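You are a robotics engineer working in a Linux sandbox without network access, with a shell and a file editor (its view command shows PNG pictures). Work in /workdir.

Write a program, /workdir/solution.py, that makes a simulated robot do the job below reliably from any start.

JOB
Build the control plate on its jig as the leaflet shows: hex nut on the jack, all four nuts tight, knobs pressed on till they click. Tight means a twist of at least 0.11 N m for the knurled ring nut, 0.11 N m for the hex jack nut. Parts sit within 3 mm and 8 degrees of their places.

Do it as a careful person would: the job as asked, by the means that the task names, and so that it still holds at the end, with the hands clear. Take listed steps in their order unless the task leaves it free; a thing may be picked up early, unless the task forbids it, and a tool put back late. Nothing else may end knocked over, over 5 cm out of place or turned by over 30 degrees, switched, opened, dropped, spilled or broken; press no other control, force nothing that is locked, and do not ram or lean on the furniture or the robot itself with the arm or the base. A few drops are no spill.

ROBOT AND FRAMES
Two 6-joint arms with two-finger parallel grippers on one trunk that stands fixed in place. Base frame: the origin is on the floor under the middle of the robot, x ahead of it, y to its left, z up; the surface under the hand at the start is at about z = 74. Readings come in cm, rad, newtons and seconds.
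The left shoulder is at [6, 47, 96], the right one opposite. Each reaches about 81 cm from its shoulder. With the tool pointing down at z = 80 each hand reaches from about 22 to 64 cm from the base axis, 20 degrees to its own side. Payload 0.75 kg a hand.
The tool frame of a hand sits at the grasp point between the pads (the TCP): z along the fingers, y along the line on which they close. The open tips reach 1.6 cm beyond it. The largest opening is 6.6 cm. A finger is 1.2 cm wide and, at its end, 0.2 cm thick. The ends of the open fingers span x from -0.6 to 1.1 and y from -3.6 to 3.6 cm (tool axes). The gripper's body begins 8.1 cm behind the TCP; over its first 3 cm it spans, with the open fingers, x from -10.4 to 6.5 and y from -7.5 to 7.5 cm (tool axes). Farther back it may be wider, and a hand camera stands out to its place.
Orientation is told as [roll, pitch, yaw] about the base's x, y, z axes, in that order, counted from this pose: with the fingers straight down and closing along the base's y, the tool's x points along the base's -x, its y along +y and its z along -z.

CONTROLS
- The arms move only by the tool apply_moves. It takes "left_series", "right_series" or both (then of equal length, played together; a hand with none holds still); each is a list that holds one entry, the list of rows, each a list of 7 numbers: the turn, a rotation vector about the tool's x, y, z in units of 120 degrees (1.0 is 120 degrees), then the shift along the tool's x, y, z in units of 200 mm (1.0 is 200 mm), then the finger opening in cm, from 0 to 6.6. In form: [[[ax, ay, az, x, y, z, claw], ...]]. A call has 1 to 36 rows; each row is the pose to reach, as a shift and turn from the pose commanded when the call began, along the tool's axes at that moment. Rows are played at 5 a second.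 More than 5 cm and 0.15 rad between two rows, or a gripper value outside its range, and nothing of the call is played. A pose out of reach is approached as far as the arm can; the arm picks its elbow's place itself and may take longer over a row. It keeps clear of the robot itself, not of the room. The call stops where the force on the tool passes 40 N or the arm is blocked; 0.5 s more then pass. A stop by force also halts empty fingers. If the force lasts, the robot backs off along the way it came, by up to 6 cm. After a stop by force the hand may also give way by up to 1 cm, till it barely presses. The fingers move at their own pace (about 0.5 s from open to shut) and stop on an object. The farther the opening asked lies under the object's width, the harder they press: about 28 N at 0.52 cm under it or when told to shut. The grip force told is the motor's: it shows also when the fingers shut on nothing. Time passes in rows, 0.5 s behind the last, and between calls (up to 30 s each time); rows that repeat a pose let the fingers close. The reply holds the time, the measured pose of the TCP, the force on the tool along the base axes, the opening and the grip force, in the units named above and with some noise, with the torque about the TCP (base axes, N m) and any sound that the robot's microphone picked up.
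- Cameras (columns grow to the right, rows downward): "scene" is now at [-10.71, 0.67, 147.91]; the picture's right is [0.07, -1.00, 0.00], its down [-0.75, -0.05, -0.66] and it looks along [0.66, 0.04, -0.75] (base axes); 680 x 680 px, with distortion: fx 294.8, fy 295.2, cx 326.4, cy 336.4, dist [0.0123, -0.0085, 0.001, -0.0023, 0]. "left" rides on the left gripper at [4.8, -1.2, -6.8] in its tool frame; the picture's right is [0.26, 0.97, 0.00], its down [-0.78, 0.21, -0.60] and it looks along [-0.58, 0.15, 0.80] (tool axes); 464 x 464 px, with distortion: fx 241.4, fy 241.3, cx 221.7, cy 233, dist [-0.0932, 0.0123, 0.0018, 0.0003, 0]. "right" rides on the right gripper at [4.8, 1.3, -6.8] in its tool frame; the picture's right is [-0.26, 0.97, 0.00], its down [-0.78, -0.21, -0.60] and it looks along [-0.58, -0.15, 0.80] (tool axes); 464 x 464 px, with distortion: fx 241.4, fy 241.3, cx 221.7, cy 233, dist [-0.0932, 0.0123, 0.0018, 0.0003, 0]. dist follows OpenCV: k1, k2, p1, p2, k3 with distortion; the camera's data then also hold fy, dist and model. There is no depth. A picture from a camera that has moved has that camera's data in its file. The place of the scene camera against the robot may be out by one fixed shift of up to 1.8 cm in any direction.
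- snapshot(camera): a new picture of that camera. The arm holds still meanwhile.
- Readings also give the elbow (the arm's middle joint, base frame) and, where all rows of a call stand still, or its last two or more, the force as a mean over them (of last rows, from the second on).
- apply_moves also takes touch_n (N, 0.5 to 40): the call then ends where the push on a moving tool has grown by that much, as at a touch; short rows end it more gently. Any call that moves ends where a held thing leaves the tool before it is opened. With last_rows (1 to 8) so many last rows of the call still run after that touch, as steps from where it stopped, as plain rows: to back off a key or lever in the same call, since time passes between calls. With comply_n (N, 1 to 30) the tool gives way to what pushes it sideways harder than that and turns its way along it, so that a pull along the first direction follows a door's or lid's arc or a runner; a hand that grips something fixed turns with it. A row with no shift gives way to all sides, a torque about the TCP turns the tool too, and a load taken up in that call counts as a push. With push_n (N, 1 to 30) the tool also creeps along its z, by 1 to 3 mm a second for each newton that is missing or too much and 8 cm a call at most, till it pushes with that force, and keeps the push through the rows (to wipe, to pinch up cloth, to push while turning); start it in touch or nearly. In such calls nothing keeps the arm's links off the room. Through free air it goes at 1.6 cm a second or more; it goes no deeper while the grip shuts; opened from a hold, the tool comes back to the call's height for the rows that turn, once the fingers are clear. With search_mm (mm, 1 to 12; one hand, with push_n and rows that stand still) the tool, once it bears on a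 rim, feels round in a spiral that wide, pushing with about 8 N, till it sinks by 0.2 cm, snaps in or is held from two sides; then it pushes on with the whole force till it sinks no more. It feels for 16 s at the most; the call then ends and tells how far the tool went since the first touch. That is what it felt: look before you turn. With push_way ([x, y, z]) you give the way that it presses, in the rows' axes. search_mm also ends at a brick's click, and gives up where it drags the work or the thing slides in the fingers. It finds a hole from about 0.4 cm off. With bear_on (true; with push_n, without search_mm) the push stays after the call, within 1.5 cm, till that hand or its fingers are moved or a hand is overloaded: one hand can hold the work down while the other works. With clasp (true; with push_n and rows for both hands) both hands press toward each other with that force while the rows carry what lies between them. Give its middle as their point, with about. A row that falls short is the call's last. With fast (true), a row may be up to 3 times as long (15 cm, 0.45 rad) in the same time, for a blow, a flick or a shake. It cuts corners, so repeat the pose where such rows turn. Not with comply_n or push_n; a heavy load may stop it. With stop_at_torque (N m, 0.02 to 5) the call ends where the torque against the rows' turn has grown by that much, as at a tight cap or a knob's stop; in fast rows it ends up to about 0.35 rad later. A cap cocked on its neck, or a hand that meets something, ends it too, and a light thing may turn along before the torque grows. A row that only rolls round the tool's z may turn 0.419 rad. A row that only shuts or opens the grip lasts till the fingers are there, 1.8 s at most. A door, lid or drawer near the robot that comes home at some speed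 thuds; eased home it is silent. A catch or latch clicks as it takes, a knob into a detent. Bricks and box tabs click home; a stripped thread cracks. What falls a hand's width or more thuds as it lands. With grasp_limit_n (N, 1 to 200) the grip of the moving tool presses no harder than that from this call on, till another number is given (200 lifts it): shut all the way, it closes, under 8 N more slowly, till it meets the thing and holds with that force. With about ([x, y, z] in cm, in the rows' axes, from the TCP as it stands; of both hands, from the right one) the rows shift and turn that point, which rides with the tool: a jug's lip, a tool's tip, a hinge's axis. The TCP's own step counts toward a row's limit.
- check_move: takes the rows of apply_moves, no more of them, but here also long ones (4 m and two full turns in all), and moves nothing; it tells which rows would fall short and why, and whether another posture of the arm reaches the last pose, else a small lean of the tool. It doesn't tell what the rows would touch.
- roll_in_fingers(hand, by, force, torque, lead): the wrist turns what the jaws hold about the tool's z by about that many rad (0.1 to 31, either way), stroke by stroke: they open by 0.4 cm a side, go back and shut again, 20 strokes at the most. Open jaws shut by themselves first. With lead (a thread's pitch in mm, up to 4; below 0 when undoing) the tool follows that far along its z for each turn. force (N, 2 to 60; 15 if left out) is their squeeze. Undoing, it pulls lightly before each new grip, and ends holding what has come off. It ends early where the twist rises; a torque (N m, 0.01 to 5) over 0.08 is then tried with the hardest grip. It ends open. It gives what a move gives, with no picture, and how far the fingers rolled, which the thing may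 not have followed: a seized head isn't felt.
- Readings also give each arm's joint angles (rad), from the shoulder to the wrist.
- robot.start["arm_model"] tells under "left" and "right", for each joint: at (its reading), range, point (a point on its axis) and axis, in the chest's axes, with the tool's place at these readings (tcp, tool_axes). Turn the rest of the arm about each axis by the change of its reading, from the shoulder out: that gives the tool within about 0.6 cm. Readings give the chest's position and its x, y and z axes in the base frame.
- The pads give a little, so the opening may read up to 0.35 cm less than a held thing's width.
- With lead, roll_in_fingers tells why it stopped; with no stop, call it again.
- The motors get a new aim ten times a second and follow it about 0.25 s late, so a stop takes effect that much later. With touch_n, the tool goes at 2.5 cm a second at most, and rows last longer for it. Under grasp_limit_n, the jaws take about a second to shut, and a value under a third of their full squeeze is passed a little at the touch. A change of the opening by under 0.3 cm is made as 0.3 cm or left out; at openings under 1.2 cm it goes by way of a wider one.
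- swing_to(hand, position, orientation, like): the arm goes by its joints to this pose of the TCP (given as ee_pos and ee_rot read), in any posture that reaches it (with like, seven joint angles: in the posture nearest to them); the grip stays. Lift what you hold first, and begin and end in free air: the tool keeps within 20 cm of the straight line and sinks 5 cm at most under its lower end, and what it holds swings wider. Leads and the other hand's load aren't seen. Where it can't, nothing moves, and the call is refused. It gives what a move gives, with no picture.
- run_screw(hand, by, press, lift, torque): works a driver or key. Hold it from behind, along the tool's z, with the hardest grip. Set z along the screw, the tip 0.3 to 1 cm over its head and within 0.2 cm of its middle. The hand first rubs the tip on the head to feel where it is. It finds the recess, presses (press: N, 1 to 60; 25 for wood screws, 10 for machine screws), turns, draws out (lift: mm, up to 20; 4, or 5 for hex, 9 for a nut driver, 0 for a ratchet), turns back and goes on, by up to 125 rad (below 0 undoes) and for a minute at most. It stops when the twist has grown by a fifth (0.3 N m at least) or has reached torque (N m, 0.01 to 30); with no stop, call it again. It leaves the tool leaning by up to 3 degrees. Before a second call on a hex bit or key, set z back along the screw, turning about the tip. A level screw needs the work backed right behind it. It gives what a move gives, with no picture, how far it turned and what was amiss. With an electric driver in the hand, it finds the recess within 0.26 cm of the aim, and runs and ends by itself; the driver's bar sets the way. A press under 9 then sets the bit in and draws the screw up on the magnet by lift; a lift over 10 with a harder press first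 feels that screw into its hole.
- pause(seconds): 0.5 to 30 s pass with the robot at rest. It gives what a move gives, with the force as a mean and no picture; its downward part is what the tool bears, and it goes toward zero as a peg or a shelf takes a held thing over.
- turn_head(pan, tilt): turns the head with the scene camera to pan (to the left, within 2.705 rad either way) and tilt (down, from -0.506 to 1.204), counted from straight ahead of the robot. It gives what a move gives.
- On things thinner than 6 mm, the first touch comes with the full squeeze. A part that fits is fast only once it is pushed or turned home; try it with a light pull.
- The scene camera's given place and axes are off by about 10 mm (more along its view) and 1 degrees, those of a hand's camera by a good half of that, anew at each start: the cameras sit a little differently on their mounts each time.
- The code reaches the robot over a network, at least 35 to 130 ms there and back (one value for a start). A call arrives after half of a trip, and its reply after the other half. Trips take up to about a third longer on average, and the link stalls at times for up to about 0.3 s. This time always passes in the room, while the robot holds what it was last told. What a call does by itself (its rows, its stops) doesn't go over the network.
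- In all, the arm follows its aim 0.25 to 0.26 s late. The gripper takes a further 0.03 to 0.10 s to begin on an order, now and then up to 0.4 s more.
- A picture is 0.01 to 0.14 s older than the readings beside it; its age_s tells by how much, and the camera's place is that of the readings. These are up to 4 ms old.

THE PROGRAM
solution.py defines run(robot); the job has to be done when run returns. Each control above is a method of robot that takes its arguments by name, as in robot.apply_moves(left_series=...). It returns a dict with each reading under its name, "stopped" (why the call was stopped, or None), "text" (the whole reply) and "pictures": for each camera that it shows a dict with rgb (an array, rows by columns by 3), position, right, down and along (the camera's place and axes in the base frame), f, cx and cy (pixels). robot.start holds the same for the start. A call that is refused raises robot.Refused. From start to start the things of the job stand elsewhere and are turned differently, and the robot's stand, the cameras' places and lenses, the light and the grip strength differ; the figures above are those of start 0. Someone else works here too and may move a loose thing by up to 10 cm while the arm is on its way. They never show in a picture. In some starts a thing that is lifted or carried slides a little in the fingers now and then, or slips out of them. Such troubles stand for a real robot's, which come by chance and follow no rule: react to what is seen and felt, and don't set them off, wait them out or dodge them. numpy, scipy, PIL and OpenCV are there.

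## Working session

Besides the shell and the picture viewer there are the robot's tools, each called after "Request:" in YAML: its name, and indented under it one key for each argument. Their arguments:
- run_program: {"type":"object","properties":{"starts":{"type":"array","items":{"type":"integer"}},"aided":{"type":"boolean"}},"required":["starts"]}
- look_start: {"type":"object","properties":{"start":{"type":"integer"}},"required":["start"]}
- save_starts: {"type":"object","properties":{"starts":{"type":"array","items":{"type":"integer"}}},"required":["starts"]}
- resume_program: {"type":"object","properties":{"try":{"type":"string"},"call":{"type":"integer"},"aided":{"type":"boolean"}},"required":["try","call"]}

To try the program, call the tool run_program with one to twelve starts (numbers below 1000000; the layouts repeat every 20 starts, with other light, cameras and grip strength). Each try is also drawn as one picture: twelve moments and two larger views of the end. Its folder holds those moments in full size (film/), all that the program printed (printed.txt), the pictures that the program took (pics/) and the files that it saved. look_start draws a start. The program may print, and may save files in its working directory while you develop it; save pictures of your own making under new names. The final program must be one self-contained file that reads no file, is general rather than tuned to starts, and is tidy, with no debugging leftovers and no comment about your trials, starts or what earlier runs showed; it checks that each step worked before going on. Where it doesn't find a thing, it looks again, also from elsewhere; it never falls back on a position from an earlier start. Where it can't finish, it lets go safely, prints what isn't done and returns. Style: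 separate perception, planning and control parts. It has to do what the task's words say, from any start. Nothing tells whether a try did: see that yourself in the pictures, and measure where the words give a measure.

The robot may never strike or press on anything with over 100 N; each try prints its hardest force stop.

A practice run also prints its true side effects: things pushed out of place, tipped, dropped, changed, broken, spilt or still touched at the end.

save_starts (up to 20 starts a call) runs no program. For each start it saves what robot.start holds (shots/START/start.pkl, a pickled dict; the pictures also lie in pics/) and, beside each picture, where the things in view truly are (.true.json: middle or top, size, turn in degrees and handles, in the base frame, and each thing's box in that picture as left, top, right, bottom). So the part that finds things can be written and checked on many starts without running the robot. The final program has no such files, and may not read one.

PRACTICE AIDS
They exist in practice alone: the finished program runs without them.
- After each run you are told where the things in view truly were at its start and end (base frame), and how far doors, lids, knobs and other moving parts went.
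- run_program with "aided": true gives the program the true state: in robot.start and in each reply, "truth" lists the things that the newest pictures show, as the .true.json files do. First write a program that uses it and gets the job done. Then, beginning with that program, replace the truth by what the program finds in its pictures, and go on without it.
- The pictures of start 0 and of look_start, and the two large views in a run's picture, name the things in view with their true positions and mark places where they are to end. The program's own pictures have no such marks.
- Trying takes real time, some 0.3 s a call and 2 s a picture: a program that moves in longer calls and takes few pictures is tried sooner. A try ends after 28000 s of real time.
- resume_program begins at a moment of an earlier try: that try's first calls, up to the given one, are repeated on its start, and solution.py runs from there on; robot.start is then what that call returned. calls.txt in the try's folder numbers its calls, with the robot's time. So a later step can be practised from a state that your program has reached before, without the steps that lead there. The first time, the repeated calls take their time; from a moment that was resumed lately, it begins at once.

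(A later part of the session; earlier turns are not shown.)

View /tmp/m.png

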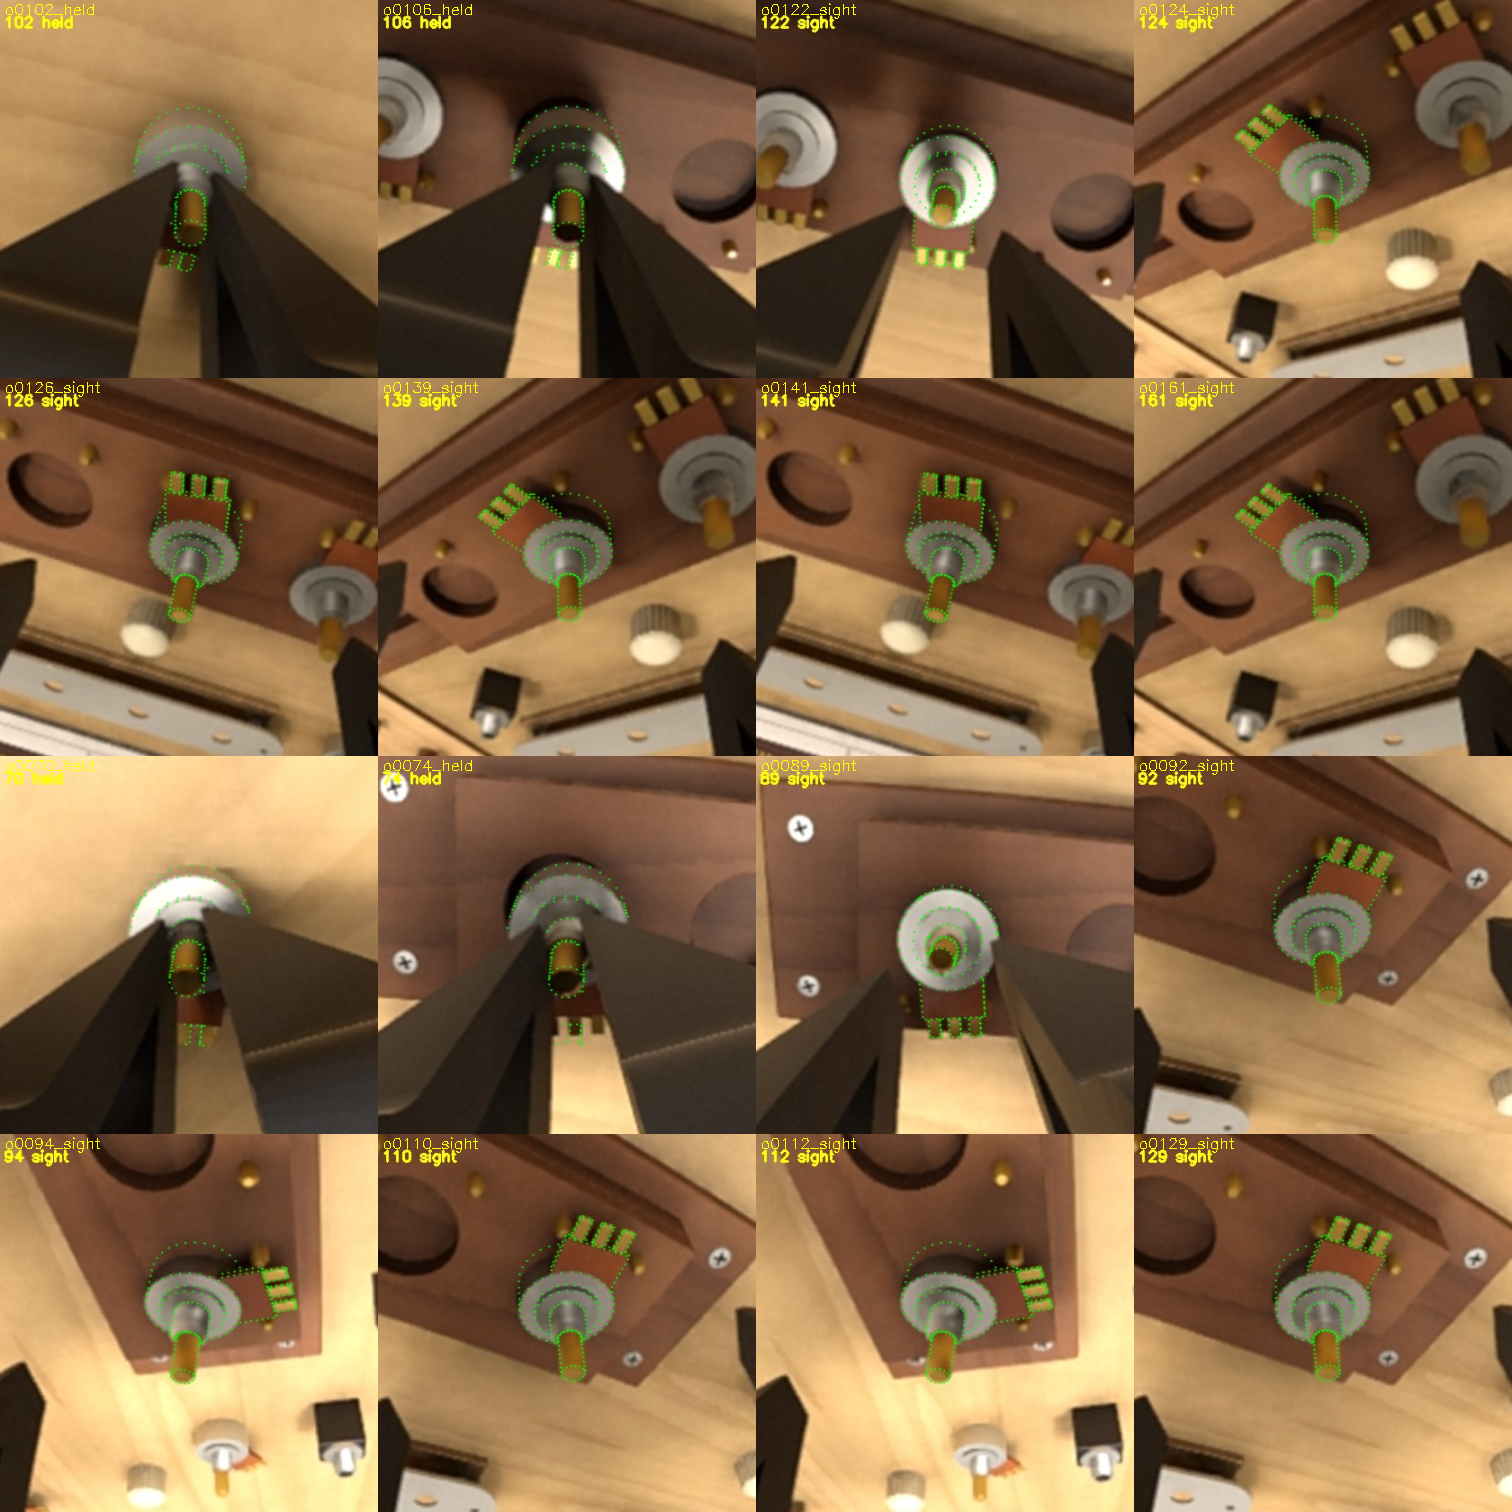

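```bash
cd /workdir; wc -l src/*.py; cat src/8_job.py
```

```text
    17 src/0_dev.py
   186 src/1_geometry.py
   185 src/2_models.py
   163 src/3_view.py
   308 src/4_find.py
   377 src/5_arm.py
   132 src/6_see.py
   225 src/7_plan.py
   625 src/8_job.py
  2218 total


# ============================================================ control: handling the parts

SEATING_TORQUE, TIGHT_TORQUE = 0.07, 0.13
LEAD = 0.012                                # how far a nut goes down for each rad


class Hands:
    """Both arms at the bench; one works while the other waits aside."""

    def __init__(self, robot, bench):
        self.robot, self.bench = robot, bench
        self.arms = [Arm(robot, side) for side in ("left", "right")]
        self.arm = None                     # the one at work
        self.held, self.grip = None, None   # the kind of part in it, and its pose in the tool frame

    def nearest_arm(self, point):
        return min(self.arms, key=lambda arm: norm((point - arm.shoulder)[:2]))

    def obstacles(self, *without):
        return Obstacles(FIXTURES + [(PLATFORM, self.arms[0].cal.base)] + self.bench.bodies(*without))

    @property
    def load(self):
        return Part(self.held, self.arm.tool @ self.grip)

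    @staticmethod
    def waiting_place(arm):
        side = np.sign(arm.linkage.shoulder[1])
        return arm.cal.base @ upright((27, 36 * side, BENCH_HEIGHT + 22), -0.5 * side) @ hold(0, 0, 0)

    def park(self):
        if self.arm:
            self.go(self.arm, self.waiting_place(self.arm), FULL_OPEN)
            self.arm.swing(self.arm.order)
            self.arm = None

    def choose(self, arm):
        if arm is not self.arm:
            self.park()
            self.arm = arm

    def go(self, arm, goal, claw=None):
        """Take a hand to a pose, over everything that lies between."""
        self.choose(arm)
        points = hand_points(arm.opening, arm.opening if claw is None else claw)
        if self.held:
            points = np.vstack([points, carry(self.grip, self.held.shape.points[::3])])
        way = plan_way(arm, self.obstacles(), shifted(goal, -arm.beyond_reach(goal)), points)
        if not arm.in_step:
            arm.move(way[0])
            arm.swing(arm.order)
        if self.held:
            arm.move(*way)
        else:
            arm.move(*way, claw=claw, pace=4, fast=True)

    def rise(self, height):
        T = shifted(self.arm.tool, UP * height)
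        self.arm.move(shifted(T, -self.arm.beyond_reach(T) * 0.5), pace=0.8)

    def look(self, *beside):
        """A picture from the hand at work, with its calibration brought up to date."""
        view = self.arm.snapshot()
        if not self.held:
            sight_fingers(self.arm, view)
        hiding = self.bench.bodies() + [part.body for part in beside] + ([self.load.body] if self.held else [])
        sight_station(self.arm, view, hiding)
        return view

    def look_at(self, arm, point, distance, *attitude):
        self.go(arm, plan_look(arm, self.obstacles(), point, distance, *attitude), FULL_OPEN)
        return self.look()

    def calibrate(self, arm):
        """Learn from the fingers and the station where an arm and its camera truly are."""
        for roll in (0, 1.2, -1.2):
            arm.cal = Calibration(arm.linkage, arm.cal.base, arm.told_mount)
            self.go(arm, plan_look(arm, self.obstacles(), np.zeros(3), 18, roll), 1.5)
            for opening in (1.5, 3.5, FULL_OPEN):
                arm.grip(opening)
                view = arm.snapshot()
                sight_fingers(arm, view)
            view.T = inverse(arm.cal.base) @ view.T
            station = find_station(view)
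            if station is None:
                continue
            arm.cal.base = inverse(station)
            arm.locate(view)
            sight_station(arm, view)
            middle = np.array([0, 2.5 * np.sign(arm.shoulder[1]), 1])
            views = [self.look_at(arm, middle, distance, *deg(attitude)) for distance, *attitude in
                     ((12, -70, 12, 0), (10, -140, 0, 12), (9, 0, 25, -12), (10, 140, 15, 0), (8, 70, 0, 12), (7, 0, 0, 0))]
            if all(view.placed for view in views[-3:]):
                return
        raise Trouble("the jig is not to be seen")

    def pick(self, plan):
        arm, part, kind = plan.arm, plan.part, plan.part.kind
        top = carry(part.T, kind.shape.corners)[:, 2].max()
        goal = part.T @ plan.grasp
        self.go(arm, shifted(goal, UP * (top + 1.2 - carry(goal, TIP)[2])), kind.grip_width + SPREAD_TO_TAKE)
        view, others = self.look(), FIXTURES + self.bench.bodies(part)
        tilt = 0.002 if tilt_of(part.T) < 0.03 else 0.05
        seen = refit(view, part, loose(0.25, 0.01 + tilt, tilt, 0.1), others, shift=12)
        note('seen', kind.name, seen.score, untwist(seen.T @ inverse(part.T), part.middle))
        SHOW(view, [seen], 'seen')
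        if seen.score < 0.45:
            raise Trouble(f"the {kind.name} is no longer where it was")
        part.T = seen.T
        goal = part.T @ plan.grasp
        arm.move(shifted(goal, UP * 0.7), pace=0.8)
        miss = arm.glide(shifted(goal, UP * 0.15 * plan.touch), sideways=0.1)
        if plan.touch:
            miss[2] = max(0, arm.sink(shifted(goal, -UP * 0.3), firmness=0.3, pace=0.18) - 0.3)
        if abs(miss[2]) > 0.3:
            raise Trouble(f"the fingers did not get down round the {kind.name}")
        arm.grip(0)
        note('grip', miss, arm.opening, arm.reply[arm.side + '_grasp_force'], arm.tip)
        if not -0.32 < arm.opening - kind.grip_width < 0.15:
            raise Trouble(f"the fingers missed the {kind.name}")
        self.bench.loose.remove(part)
        self.held, self.grip = kind, inverse(arm.tool) @ part.T
        self.grip[1, 3] -= carry(self.grip, UP * kind.grip_height)[1] * (kind is not PLATE)
        self.look_at_load()
        self.rise(2.5)

    def holds(self):
        return self.held is not None and self.arm.opening > self.held.grip_width - 0.45

    def look_at_load(self):
        if not self.holds():
            raise Trouble(f"the {self.held.name} has left the fingers")
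        self.grip, score = sight_held(self.look(), self.held, self.grip, FIXTURES + self.bench.bodies())
        return score

    def anchor_load(self, z):
        """Slide the held part along the line of sight to the height at which it was felt to touch."""
        T = self.load.T
        sight = T[:3, 3] - (self.arm.tool @ self.arm.cal.mount)[:3, 3]
        if abs(z - T[2, 3]) < 0.3:
            self.grip = inverse(self.arm.tool) @ shifted(T, sight * (z - T[2, 3]) / sight[2])

    def lower(self, goal, gate):
        """Come down to a tool pose with the held part; tells whether the part has passed the gate."""
        arm, point = self.arm, self.grip[:3, 3]
        floor = carry(goal, point)[2]
        passed = np.inf if gate is None else max(gate - 0.2, floor + 0.15)
        start = shifted(goal, UP * (max(0.1, (gate or 0) - floor) + 0.2))
        if self.load.T[2, 3] > carry(start, point)[2] + 0.7:
            arm.move(shifted(start, UP * 0.45), pace=0.35)
        arm.glide(start, point, 0.06, 0.1)
        left = arm.sink(goal, point)
        for radius in (0.2, 0.3):
            if floor + left > passed or left > 0.15 and gate and self.held in (POT, JACK):
                arm.wiggle(radius, 0.05, {JACK: 0.04, POT: 0.02, PLATE: 0.015}.get(self.held, 0))
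                note('wiggled', self.load.T[:3, 3] - carry(goal, point))
                left = arm.sink(goal, point)
        return floor + left <= passed

    def put(self, target, gate=None, extra=0.3):
        """Lower the held part, past a rim at the height gate, and let it go; gives the part as it was left."""
        arm, kind, obstacles = self.arm, self.held, self.obstacles()
        above = UP * (max(0.1, (gate or 0) - target[2, 3]) + 0.8)

        def plan():
            cost, turned, gap = plan_setting(arm, obstacles, kind, self.grip, target, extra)
            if np.isinf(cost):
                raise Trouble(f"the {kind.name} cannot be set down as it is held")
            return shifted(turned @ inverse(self.grip), UP * gap)

        goal = plan()
        self.go(arm, shifted(goal, above))
        if self.look_at_load() < 0.42 and gate:
            raise Trouble(f"the {kind.name} is not to be seen in the fingers")
        for attempt in range(4):
            before, goal = goal, plan()
            if attempt or norm(untwist(goal @ inverse(before), arm.tip) * [1, 1, 1, 8, 8, 8]) > 0.4:
                arm.move(shifted(arm.tool, UP * 1.0), shifted(goal, above + UP * 0.3), shifted(goal, above), pace=0.6)
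                if not attempt:
                    self.look_at_load()
                    goal = plan()
            if self.lower(goal, gate):
                part = self.load
                self.let_go()
                return part
            self.look_at_load()
            self.anchor_load(gate)
        raise Trouble(f"the {kind.name} does not go into its place")

    def set_aside(self):
        """Put the held part down on the free spot that suits its grip best."""
        arm, obstacles, kind = self.arm, self.obstacles(), self.held
        self.rise(2.5)
        self.look_at_load()
        places = [place for place in waysides(self.arms, obstacles, kind) if place[2, 3] != PEG_TOP]
        settings = [plan_setting(arm, obstacles, kind, self.grip, place, 1.5, kind is not PLATE) for place in places]
        cost, target, _ = min(settings, key=lambda setting: setting[0])
        if np.isfinite(cost):
            return self.put(target, extra=1.5)
        tool = plan_look(arm, obstacles, places[0][:3, 3], 5)
        lowest = carry(tool, np.vstack([carry(self.grip, kind.shape.corners), hand_points(arm.opening)]))[:, 2].min()
        self.go(arm, shifted(tool, UP * (places[0][2, 3] + 0.8 - lowest)))
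        arm.sink(shifted(arm.tool, -UP * 0.7))
        part = self.load
        self.let_go()
        return part

    def let_go(self):
        self.arm.relax()
        if self.holds() or self.held is None:
            self.arm.grip(self.arm.opening + 1.2)
        self.held = None
        self.rise(2.6)

    def poise_over(self, part, height, opening):
        """Bring the finger tips just over a point on a part's axis; gives the tool pose that touches it."""
        point = carry(part.T, UP * height)
        arm, table = self.nearest_arm(point), upright(point - UP * KNOB.grip_height) @ grasps(KNOB)[0]
        cost, _ = rate_poses(arm, self.obstacles(part), KNOB, table, 0.1)
        if np.isinf(cost.min()):
            raise Trouble(f"the {part.kind.name} is out of reach")
        goal = table.reshape(-1, 4, 4)[cost.argmin()]
        self.go(arm, shifted(goal, UP * (SHAFT_TOP + 2 - point[2])), opening)
        self.look()
        arm.move(shifted(goal, UP * 0.7), pace=0.8)
        arm.glide(shifted(goal, UP * 0.2))
        return goal

    def tamp(self, part):
        """Press lightly on a part that sits too high, with a finger on either side of its post."""
        goal = self.poise_over(part, {POT: 1.28, JACK: 2.2}.get(part.kind, part.kind.height), 1.3)
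        self.arm.sink(shifted(goal, -UP * 0.8), firmness=0.6)
        self.arm.wiggle(0.05, 0.05, turns=2)
        self.arm.relax()
        self.rise(2.6)
        self.arm.grip(3.2)

    def press_home(self, knob):
        """Press a knob down with shut fingers until it clicks."""
        self.poise_over(knob, KNOB.height, 0)
        arm = self.arm
        clicks, start = arm.clicks, arm.tip
        for _ in range(24):
            stopped = arm.play([arm.order + arm.bearing(0.3) + arm.steps((start - arm.tip) * [0.5, 0.5, 0])] * 2)
            note('press', arm.tip, arm.force, stopped, arm.clicks > clicks)
            if stopped or arm.clicks > clicks or start[2] - arm.tip[2] > 1:
                break
        arm.relax()
        self.rise(1.5)
        arm.grip(3.2)
        if arm.clicks == clicks:
            raise Trouble("the knob does not click")

    def take_nut(self, nut):
        """Grip a nut at the start of a stroke; tells how far it can be turned, and how far the wrist sways."""
        arm, width = self.arm, nut.kind.grip_width
        height = max(nut.T[2, 3], NUT_SEAT + 0.16)
        start, arc, sway = plan_stroke(arm, nut, height)
        if norm(arm.tip - nut.middle) > 0.9:
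            self.go(arm, shifted(start, UP * 2.5), width + SPREAD_TO_TURN)
            self.look()
            arm.move(shifted(start, UP * 0.6), pace=0.8)
        else:
            back = wrap(yaw_of(start @ inverse(arm.tool)) - 2.5) + 2.5
            arm.check(arm.follow(arm.circling(nut.middle, back, 0.36, sway), free=False, fast=True))
        for _ in range(4):
            miss = arm.glide(start, sideways=0.13 if nut.turned else 0.08, over=0.1, under=height - NUT_SEAT - 0.04)
            if miss[2] > -0.17 and norm(miss[:2]) < 0.3:
                arm.clamp(0.2)
                note('regrip', miss, arm.opening, arm.tip)
                off_the_washer = arm.opening < width - 0.02 or arm.tip[2] > NUT_SEAT + 0.15
                if -0.32 < arm.opening - width < 0.2 and off_the_washer:
                    return arc, sway
                arm.relax(width + SPREAD_TO_TURN)
            self.rise(1.0)
        raise Trouble(f"the fingers missed the {nut.kind.name}")

    def turn_nut(self, nut, arc, sway, **options):
        """Turn the gripped nut clockwise; tells why the arm stopped short, if it did."""
        arm, roll = self.arm, self.arm.q[5]
        route = arm.circling(nut.middle, -arc, 0.36 if options.get("fast") else 0.13, sway)
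        stopped = arm.follow(route, free=False, **options)
        gone = arm.q[5] - roll
        note('stroke', list(options.values()), sway, arc, gone, bool(stopped), arm.moment, arm.tip, arm.force, arm.opening, (arm.q - arm.order)[5])
        z = max(nut.T[2, 3] - LEAD * gone * (nut.turned > 3), NUT_SEAT)
        nut.T, nut.turned = upright([*nut.T[:2, 3], z], yaw_of(arm.tool @ pose(R=FINGERS_DOWN))), nut.turned + gone
        return stopped or ""

    def look_at_nut(self, nut):
        view = self.look()
        seen = refit(view, nut, loose(0.04, 0.12, 0.02, 0.05), FIXTURES + self.bench.bodies(nut), swing=0.54)
        note('nut', nut.turned, seen.score, seen.T[:3, 3], np.degrees(tilt_of(seen.T)), yaw_of(inverse(nut.T) @ seen.T))
        SHOW(view, [seen], 'nut')
        if seen.score < 0.35:
            raise Trouble(f"the {nut.kind.name} is not to be seen on its post")
        nut.T = upright(seen.T[:3, 3], yaw_of(seen.T))

    def tighten(self, nut):
        """Tighten a seated nut; tells whether the twist has passed TIGHT_TORQUE in two grips."""
        passes = 0
        for _ in range(5):
            _, sway = self.take_nut(nut)
            if "torque" in self.turn_nut(nut, 0.7, sway, stop_at_torque=TIGHT_TORQUE):
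                self.turn_nut(nut, 0.25, sway)      # a stop lets the hand swing back a little
                passes += 1
            self.arm.relax(nut.kind.grip_width + SPREAD_TO_TURN)
            if passes == 2:
                return True
            self.look_at_nut(nut)
        return False

    def screw_down(self, nut):
        """Run a nut down stroke by stroke until it is seated, and tighten it."""
        self.choose(self.nearest_arm(nut.middle))
        limit, seen_at, stops = nut.turned + 60, nut.turned, 0
        while nut.turned < limit and stops < 5:
            stopped = self.turn_nut(nut, *self.take_nut(nut), fast=True, stop_at_torque=SEATING_TORQUE)
            self.arm.relax(nut.kind.grip_width + SPREAD_TO_TURN)
            stops += bool(stopped)
            if stopped or nut.turned > seen_at + 9:
                self.look_at_nut(nut)
                seen_at = nut.turned
            if stopped and nut.T[2, 3] < NUT_SEAT + 0.22 and self.tighten(nut):
                self.rise(2.6)
                return
        raise Trouble(f"the {nut.kind.name} does not get tight")


# ============================================================ the job

BENCH_SPOTS = [(-9, 22), (9, 24), (12, 8), (-9, 6), (-9, -10), (10, -8)]
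BOARD_SPOTS = [(0, -18), (8, -18)]
MOST_TROUBLES, MOST_TASKS = 8, 120


class Job:
    """Builds the control plate, always doing the first thing that is wanting."""

    def __init__(self, robot):
        self.robot, self.bench = robot, Bench()
        self.hands = Hands(robot, self.bench)
        self.steps = [step for stage in STAGES for step in stage]
        self.askew = collections.Counter()      # how often a part on the jig has been seen to sit badly
        self.fastened = set()                   # tight nuts, and knobs that have clicked

    def set_up(self):
        hands = self.hands
        for arm in hands.arms:
            arm.swing(arm.cal.joints(hands.waiting_place(arm)))
        station = find_station(View(self.robot.start["pictures"]["scene"]))
        for pan in (0, 0.35, -0.35):
            if station is None:
                self.robot.turn_head(pan=pan, tilt=0.9)
                station = find_station(View(self.robot.snapshot(camera="scene")["pictures"]["scene"]))
        if station is None:
            raise Trouble("the jig is not to be seen")
        base = inverse(station)
        for arm in hands.arms:
            arm.cal.base = base
            hands.calibrate(arm)
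            base = arm.cal.base
            if not self.bench.all(PLATE):
                self.survey(PLATE_STAND, (PLATE,), 14, arm=arm)
            for x, y in BENCH_SPOTS:
                if (y > 0) == (arm.side == "left"):
                    self.survey((x, y), TALL_PARTS, 19, arm=arm)
        for spot in BOARD_SPOTS:
            self.survey(spot, RINGS, 8, arm=arm)
        self.steps = plan_order(hands.arms)

    # ---- looking for parts

    def survey(self, spot, kinds, distance, roll=0.0, arm=None):
        point, distance = np.array([*spot[:2], 0.0]), max(distance, 13 * (PLATE in kinds))
        view = self.hands.look_at(arm or self.hands.nearest_arm(point), point, distance, roll)
        self.bench.take_in(view, kinds, point, 1.1 * distance + 1)

    def retrieve(self, kind, spot):
        """Look for a part that was lost near a spot."""
        known = len(self.bench.all(kind))
        for distance, roll in ((9, 0.0), (13, 1.6), (13, -1.6)):
            self.survey(spot, (kind,), distance, roll)
            if len(self.bench.all(kind)) > known:
                return

    def search(self, kind):
        """Look over the bench until a loose part of a kind is known."""
        spots = BOARD_SPOTS * (kind in RINGS) + [PLATE_STAND] * (kind is PLATE) + BENCH_SPOTS
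        for distance, roll in ((8 if kind in RINGS else 19, 0.0), (13, 1.6), (13, -1.6)):
            for spot in spots:
                if self.bench.all(kind):
                    return
                self.survey(spot, next(kinds for kinds in (RINGS, TALL_PARTS, (PLATE,)) if kind in kinds), distance, roll)
        if not self.bench.all(kind):
            raise Trouble(f"no {kind.name} is to be found")

    def note_down(self, part):
        """Remember a part that was set aside, looking for it if it is not seen there."""
        view = self.hands.look(part)
        z = PLATE_STAND[2] if part.kind is PLATE else PEG_TOP * any(norm(part.T[:3, 3] - peg) < 0.8 for peg in PEGS)
        expected = Part(part.kind, upright([*part.T[:2, 3], z], yaw_of(part.T)))
        seen = refit(view, expected, loose(0.2, 0.01, 0.002, 0.08), FIXTURES + self.bench.bodies(), shift=8)
        note('put', part.kind.name, seen.score, seen.T[:3, 3])
        SHOW(view, [seen], 'put')
        if seen.score > 0.45:
            self.bench.loose.append(seen)
        else:
            self.retrieve(part.kind, part.middle)

    # ---- checking the work

    def sight(self, colours, step, closely, yaw=0.0):
        part = self.bench.built.get(step)
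        expected = part or Part(step.kind, step.pose(step.rest, yaw))
        return sight_step(colours, step, expected, FIXTURES + self.bench.bodies(part), closely)

    def record(self, step, verdict, seen):
        """Take in what was seen of a step's part."""
        built = self.bench.built
        if verdict == MISSING:
            built.pop(step, None)
            self.fastened.discard(step)
        elif verdict != HIDDEN:
            part = built.setdefault(step, seen)
            exact = verdict == ASKEW or step.kind in NUTS + (KNOB,)
            part.T = seen.T if exact else step.pose(step.rest)
            self.bench.loose = [other for other in self.bench.loose
                                if other.kind is not step.kind or norm(other.middle - part.middle) > 1]
        self.askew[step] = self.askew[step] + 1 if verdict == ASKEW else 0

    def inspect(self, step):
        """Look closely, from up to three sides, whether a step's part sits in its place."""
        point, sightings = step.pose(step.rest)[:3, 3], {}
        arm, was_built = self.hands.nearest_arm(point), step in self.bench.built
        for roll, tilt in ((0, 0), (0.9, 0.2), (-0.9, -0.2)):
            view = self.hands.look_at(arm, point, 5, roll, deg(18), tilt)
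            verdict, seen = self.sight(Colours(view, []), step, True)
            again, sightings[verdict] = verdict in sightings, seen
            if verdict == SEATED or again and verdict != HIDDEN:
                break
        verdict = next(verdict for verdict in (SEATED, ASKEW, MISSING, HIDDEN) if verdict in sightings)
        note('INSPECTED', step.kind.name, step.y, verdict)
        self.record(step, verdict, sightings[verdict])
        if verdict == MISSING and was_built:
            self.retrieve(step.kind, point)

    def review(self, view, latest=None):
        """Check all that a view shows of the work, and inspect what is in doubt."""
        colours, doubts = Colours(view, []), []
        for step, part in self.bench.built.items():
            if step is latest or step in self.fastened or self.is_locked(step):
                continue
            under = latest is not None and latest.covers(step)
            closely = under and step.kind is POT and latest.kind in (PLATE, WASHER) and norm(part.middle - view.eye) < 15
            verdict, _ = self.sight(colours, step, closely)
            if verdict in (ASKEW, MISSING) or verdict == HIDDEN and under and step.kind is WASHER:
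                doubts.append(step)
        for step in doubts:
            note('DOUBT', step.kind.name, step.y)
            self.inspect(step)

    def uppermost(self, step):
        """The step whose part has to come off first to lay a step's place bare, or else that step."""
        covers = [other for other in self.bench.built if other.covers(step)]
        return self.uppermost(max(covers, key=lambda other: other.rest)) if covers else step

    def is_locked(self, step):
        """Whether a nut that has been turned holds a step's part down."""
        top = self.uppermost(step)
        return top is not step and (top in self.fastened or self.bench.built[top].turned > 0)

    # ---- the tasks

    def plan(self, step):
        """The best carry of any part that suits a step, seen from near by."""
        hands, checked, goal = self.hands, [], step.pose(step.release)
        for _ in range(8):
            self.search(step.kind)
            parts = checked or self.bench.all(step.kind)
            plan = min((plan_carry(hands.arms, hands.obstacles(part), part, goal) for part in parts),
                       key=lambda plan: plan.cost)
            note('plan', step.kind.name, plan.cost, plan.arm.side, plan.part.T[:3, 3], np.degrees(np.arccos(-(plan.part.T @ plan.grasp)[2, 2])), plan.touch, plan.direct, plan.target[:3, 3])
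            if checked:
                if np.isinf(plan.cost):
                    raise Trouble(f"the {step.kind.name} cannot be taken")
                return plan
            kinds = (PLATE,) if step.kind is PLATE else RINGS + TALL_PARTS
            self.survey(plan.part.middle, kinds, 7, arm=plan.arm if np.isfinite(plan.cost) else None)
            checked = [part for part in self.bench.all(step.kind) if norm(part.middle - plan.part.middle) < 2]
        raise Trouble(f"no {step.kind.name} is to be found")

    def fetch(self, step):
        """Bring a part to its place on the jig, or to a wayside on the way there."""
        hands, plan = self.hands, self.plan(step)
        hands.pick(plan)
        if not plan.direct:
            self.note_down(hands.put(plan.target, PIN_TOP if plan.target[2, 3] > 1 else None))
            return
        clicks = plan.arm.clicks
        left = hands.put(plan.target, step.gate)
        view = hands.look(left)
        verdict, seen = self.sight(Colours(view, []), step, True, yaw_of(left.T))
        if verdict == SEATED:
            self.record(step, verdict, seen)
        else:
            self.bench.built[step] = Part(step.kind, step.pose(step.rest, yaw_of(left.T)))
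            self.inspect(step)
        if step.kind is KNOB and step in self.bench.built and plan.arm.clicks > clicks:
            self.fastened.add(step)
        self.review(view, step if step in self.bench.built else None)

    def tamp(self, step):
        self.hands.tamp(self.bench.built[step])
        self.inspect(step)

    def take_off(self, step):
        """Take a part off the jig again."""
        hands, part = self.hands, self.bench.built.pop(step)
        self.bench.loose.append(part)
        obstacles = hands.obstacles(part)
        plan = plan_carry(hands.arms, obstacles, part, waysides(hands.arms, obstacles, part.kind)[0])
        if np.isinf(plan.cost):
            raise Trouble(f"the {step.kind.name} cannot be taken off")
        hands.pick(plan)
        self.askew[step] = 0
        self.note_down(hands.set_aside())

    def fasten(self, step):
        part = self.bench.built[step]
        if step.kind is KNOB:
            self.hands.press_home(part)
        else:
            self.hands.screw_down(part)
        self.fastened.add(step)
        self.review(self.hands.look())

    def next_task(self):
        """The first thing that is wanting and can be done, with its step; None when there is none."""
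        built = self.bench.built
        for step in self.steps:
            top = self.uppermost(step)
            if self.is_locked(step) or step in self.fastened:
                continue
            if step not in built:
                return (self.fetch, step) if top is step else (self.take_off, top)
            if self.askew[step] and not built[step].turned:
                return (self.tamp, step) if top is step and self.askew[step] < 3 else (self.take_off, top)
            if step.kind in NUTS + (KNOB,):
                return self.fasten, step
        return None

    def recover(self, step):
        """Get the hand empty and clear, and find again what it has lost."""
        hands = self.hands
        for _ in range(4):
            try:
                if hands.arm is None:
                    return
                spot, lost = hands.arm.tip, None if hands.holds() else hands.held
                if hands.holds():
                    self.note_down(hands.set_aside())
                else:
                    hands.let_go()
                    if step in self.bench.built or norm((spot - step.pose(0)[:3, 3])[:2]) < 2.5 + 5 * (step.kind is PLATE):
                        self.inspect(step)
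                if lost and step not in self.bench.built:
                    self.retrieve(lost, spot)
                return
            except Trouble as trouble:
                note('TROUBLE in recovery', trouble)
                continue
        raise Trouble("the hand does not get free")

    def build(self):
        troubles = collections.Counter()
        for _ in range(MOST_TASKS):
            if self.next_task() is None:
                return
            task, step = self.next_task()
            CHECK(self, task.__name__, step)
            try:
                task(step)
            except Trouble as trouble:
                note('TROUBLE', trouble)
                troubles[step] += 1
                if troubles[step] >= MOST_TROUBLES:
                    raise
                self.recover(step)
        raise Trouble("the parts keep coming off")

    def withdraw(self):
        """Leave the work with the hands empty and clear."""
        hands = self.hands
        for way_out in (hands.set_aside, hands.let_go, hands.let_go):
            try:
                if hands.held:
                    way_out()
                return hands.park()
            except Trouble as trouble:
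                print(f"While withdrawing: {trouble}.")

    def shortcomings(self):
        """What is not done, in words."""
        for step in self.steps:
            name = step.kind.name + f" on post {POST_Y.index(step.y) + 1}" if step.y else step.kind.name
            if step not in self.bench.built:
                yield f"the {name} is not in place"
            elif self.askew[step]:
                yield f"the {name} sits askew"
            elif step.kind in NUTS + (KNOB,) and step not in self.fastened:
                yield f"the {name} is not fast"


def run(robot):
    job = Job(robot)
    try:
        job.set_up()
        job.build()
    except Trouble as trouble:
        print(f"Stopped: {trouble}.")
    finally:
        job.withdraw()
    print("\n".join(f"Not done: {text}." for text in job.shortcomings()) or "The control plate is built.")
```

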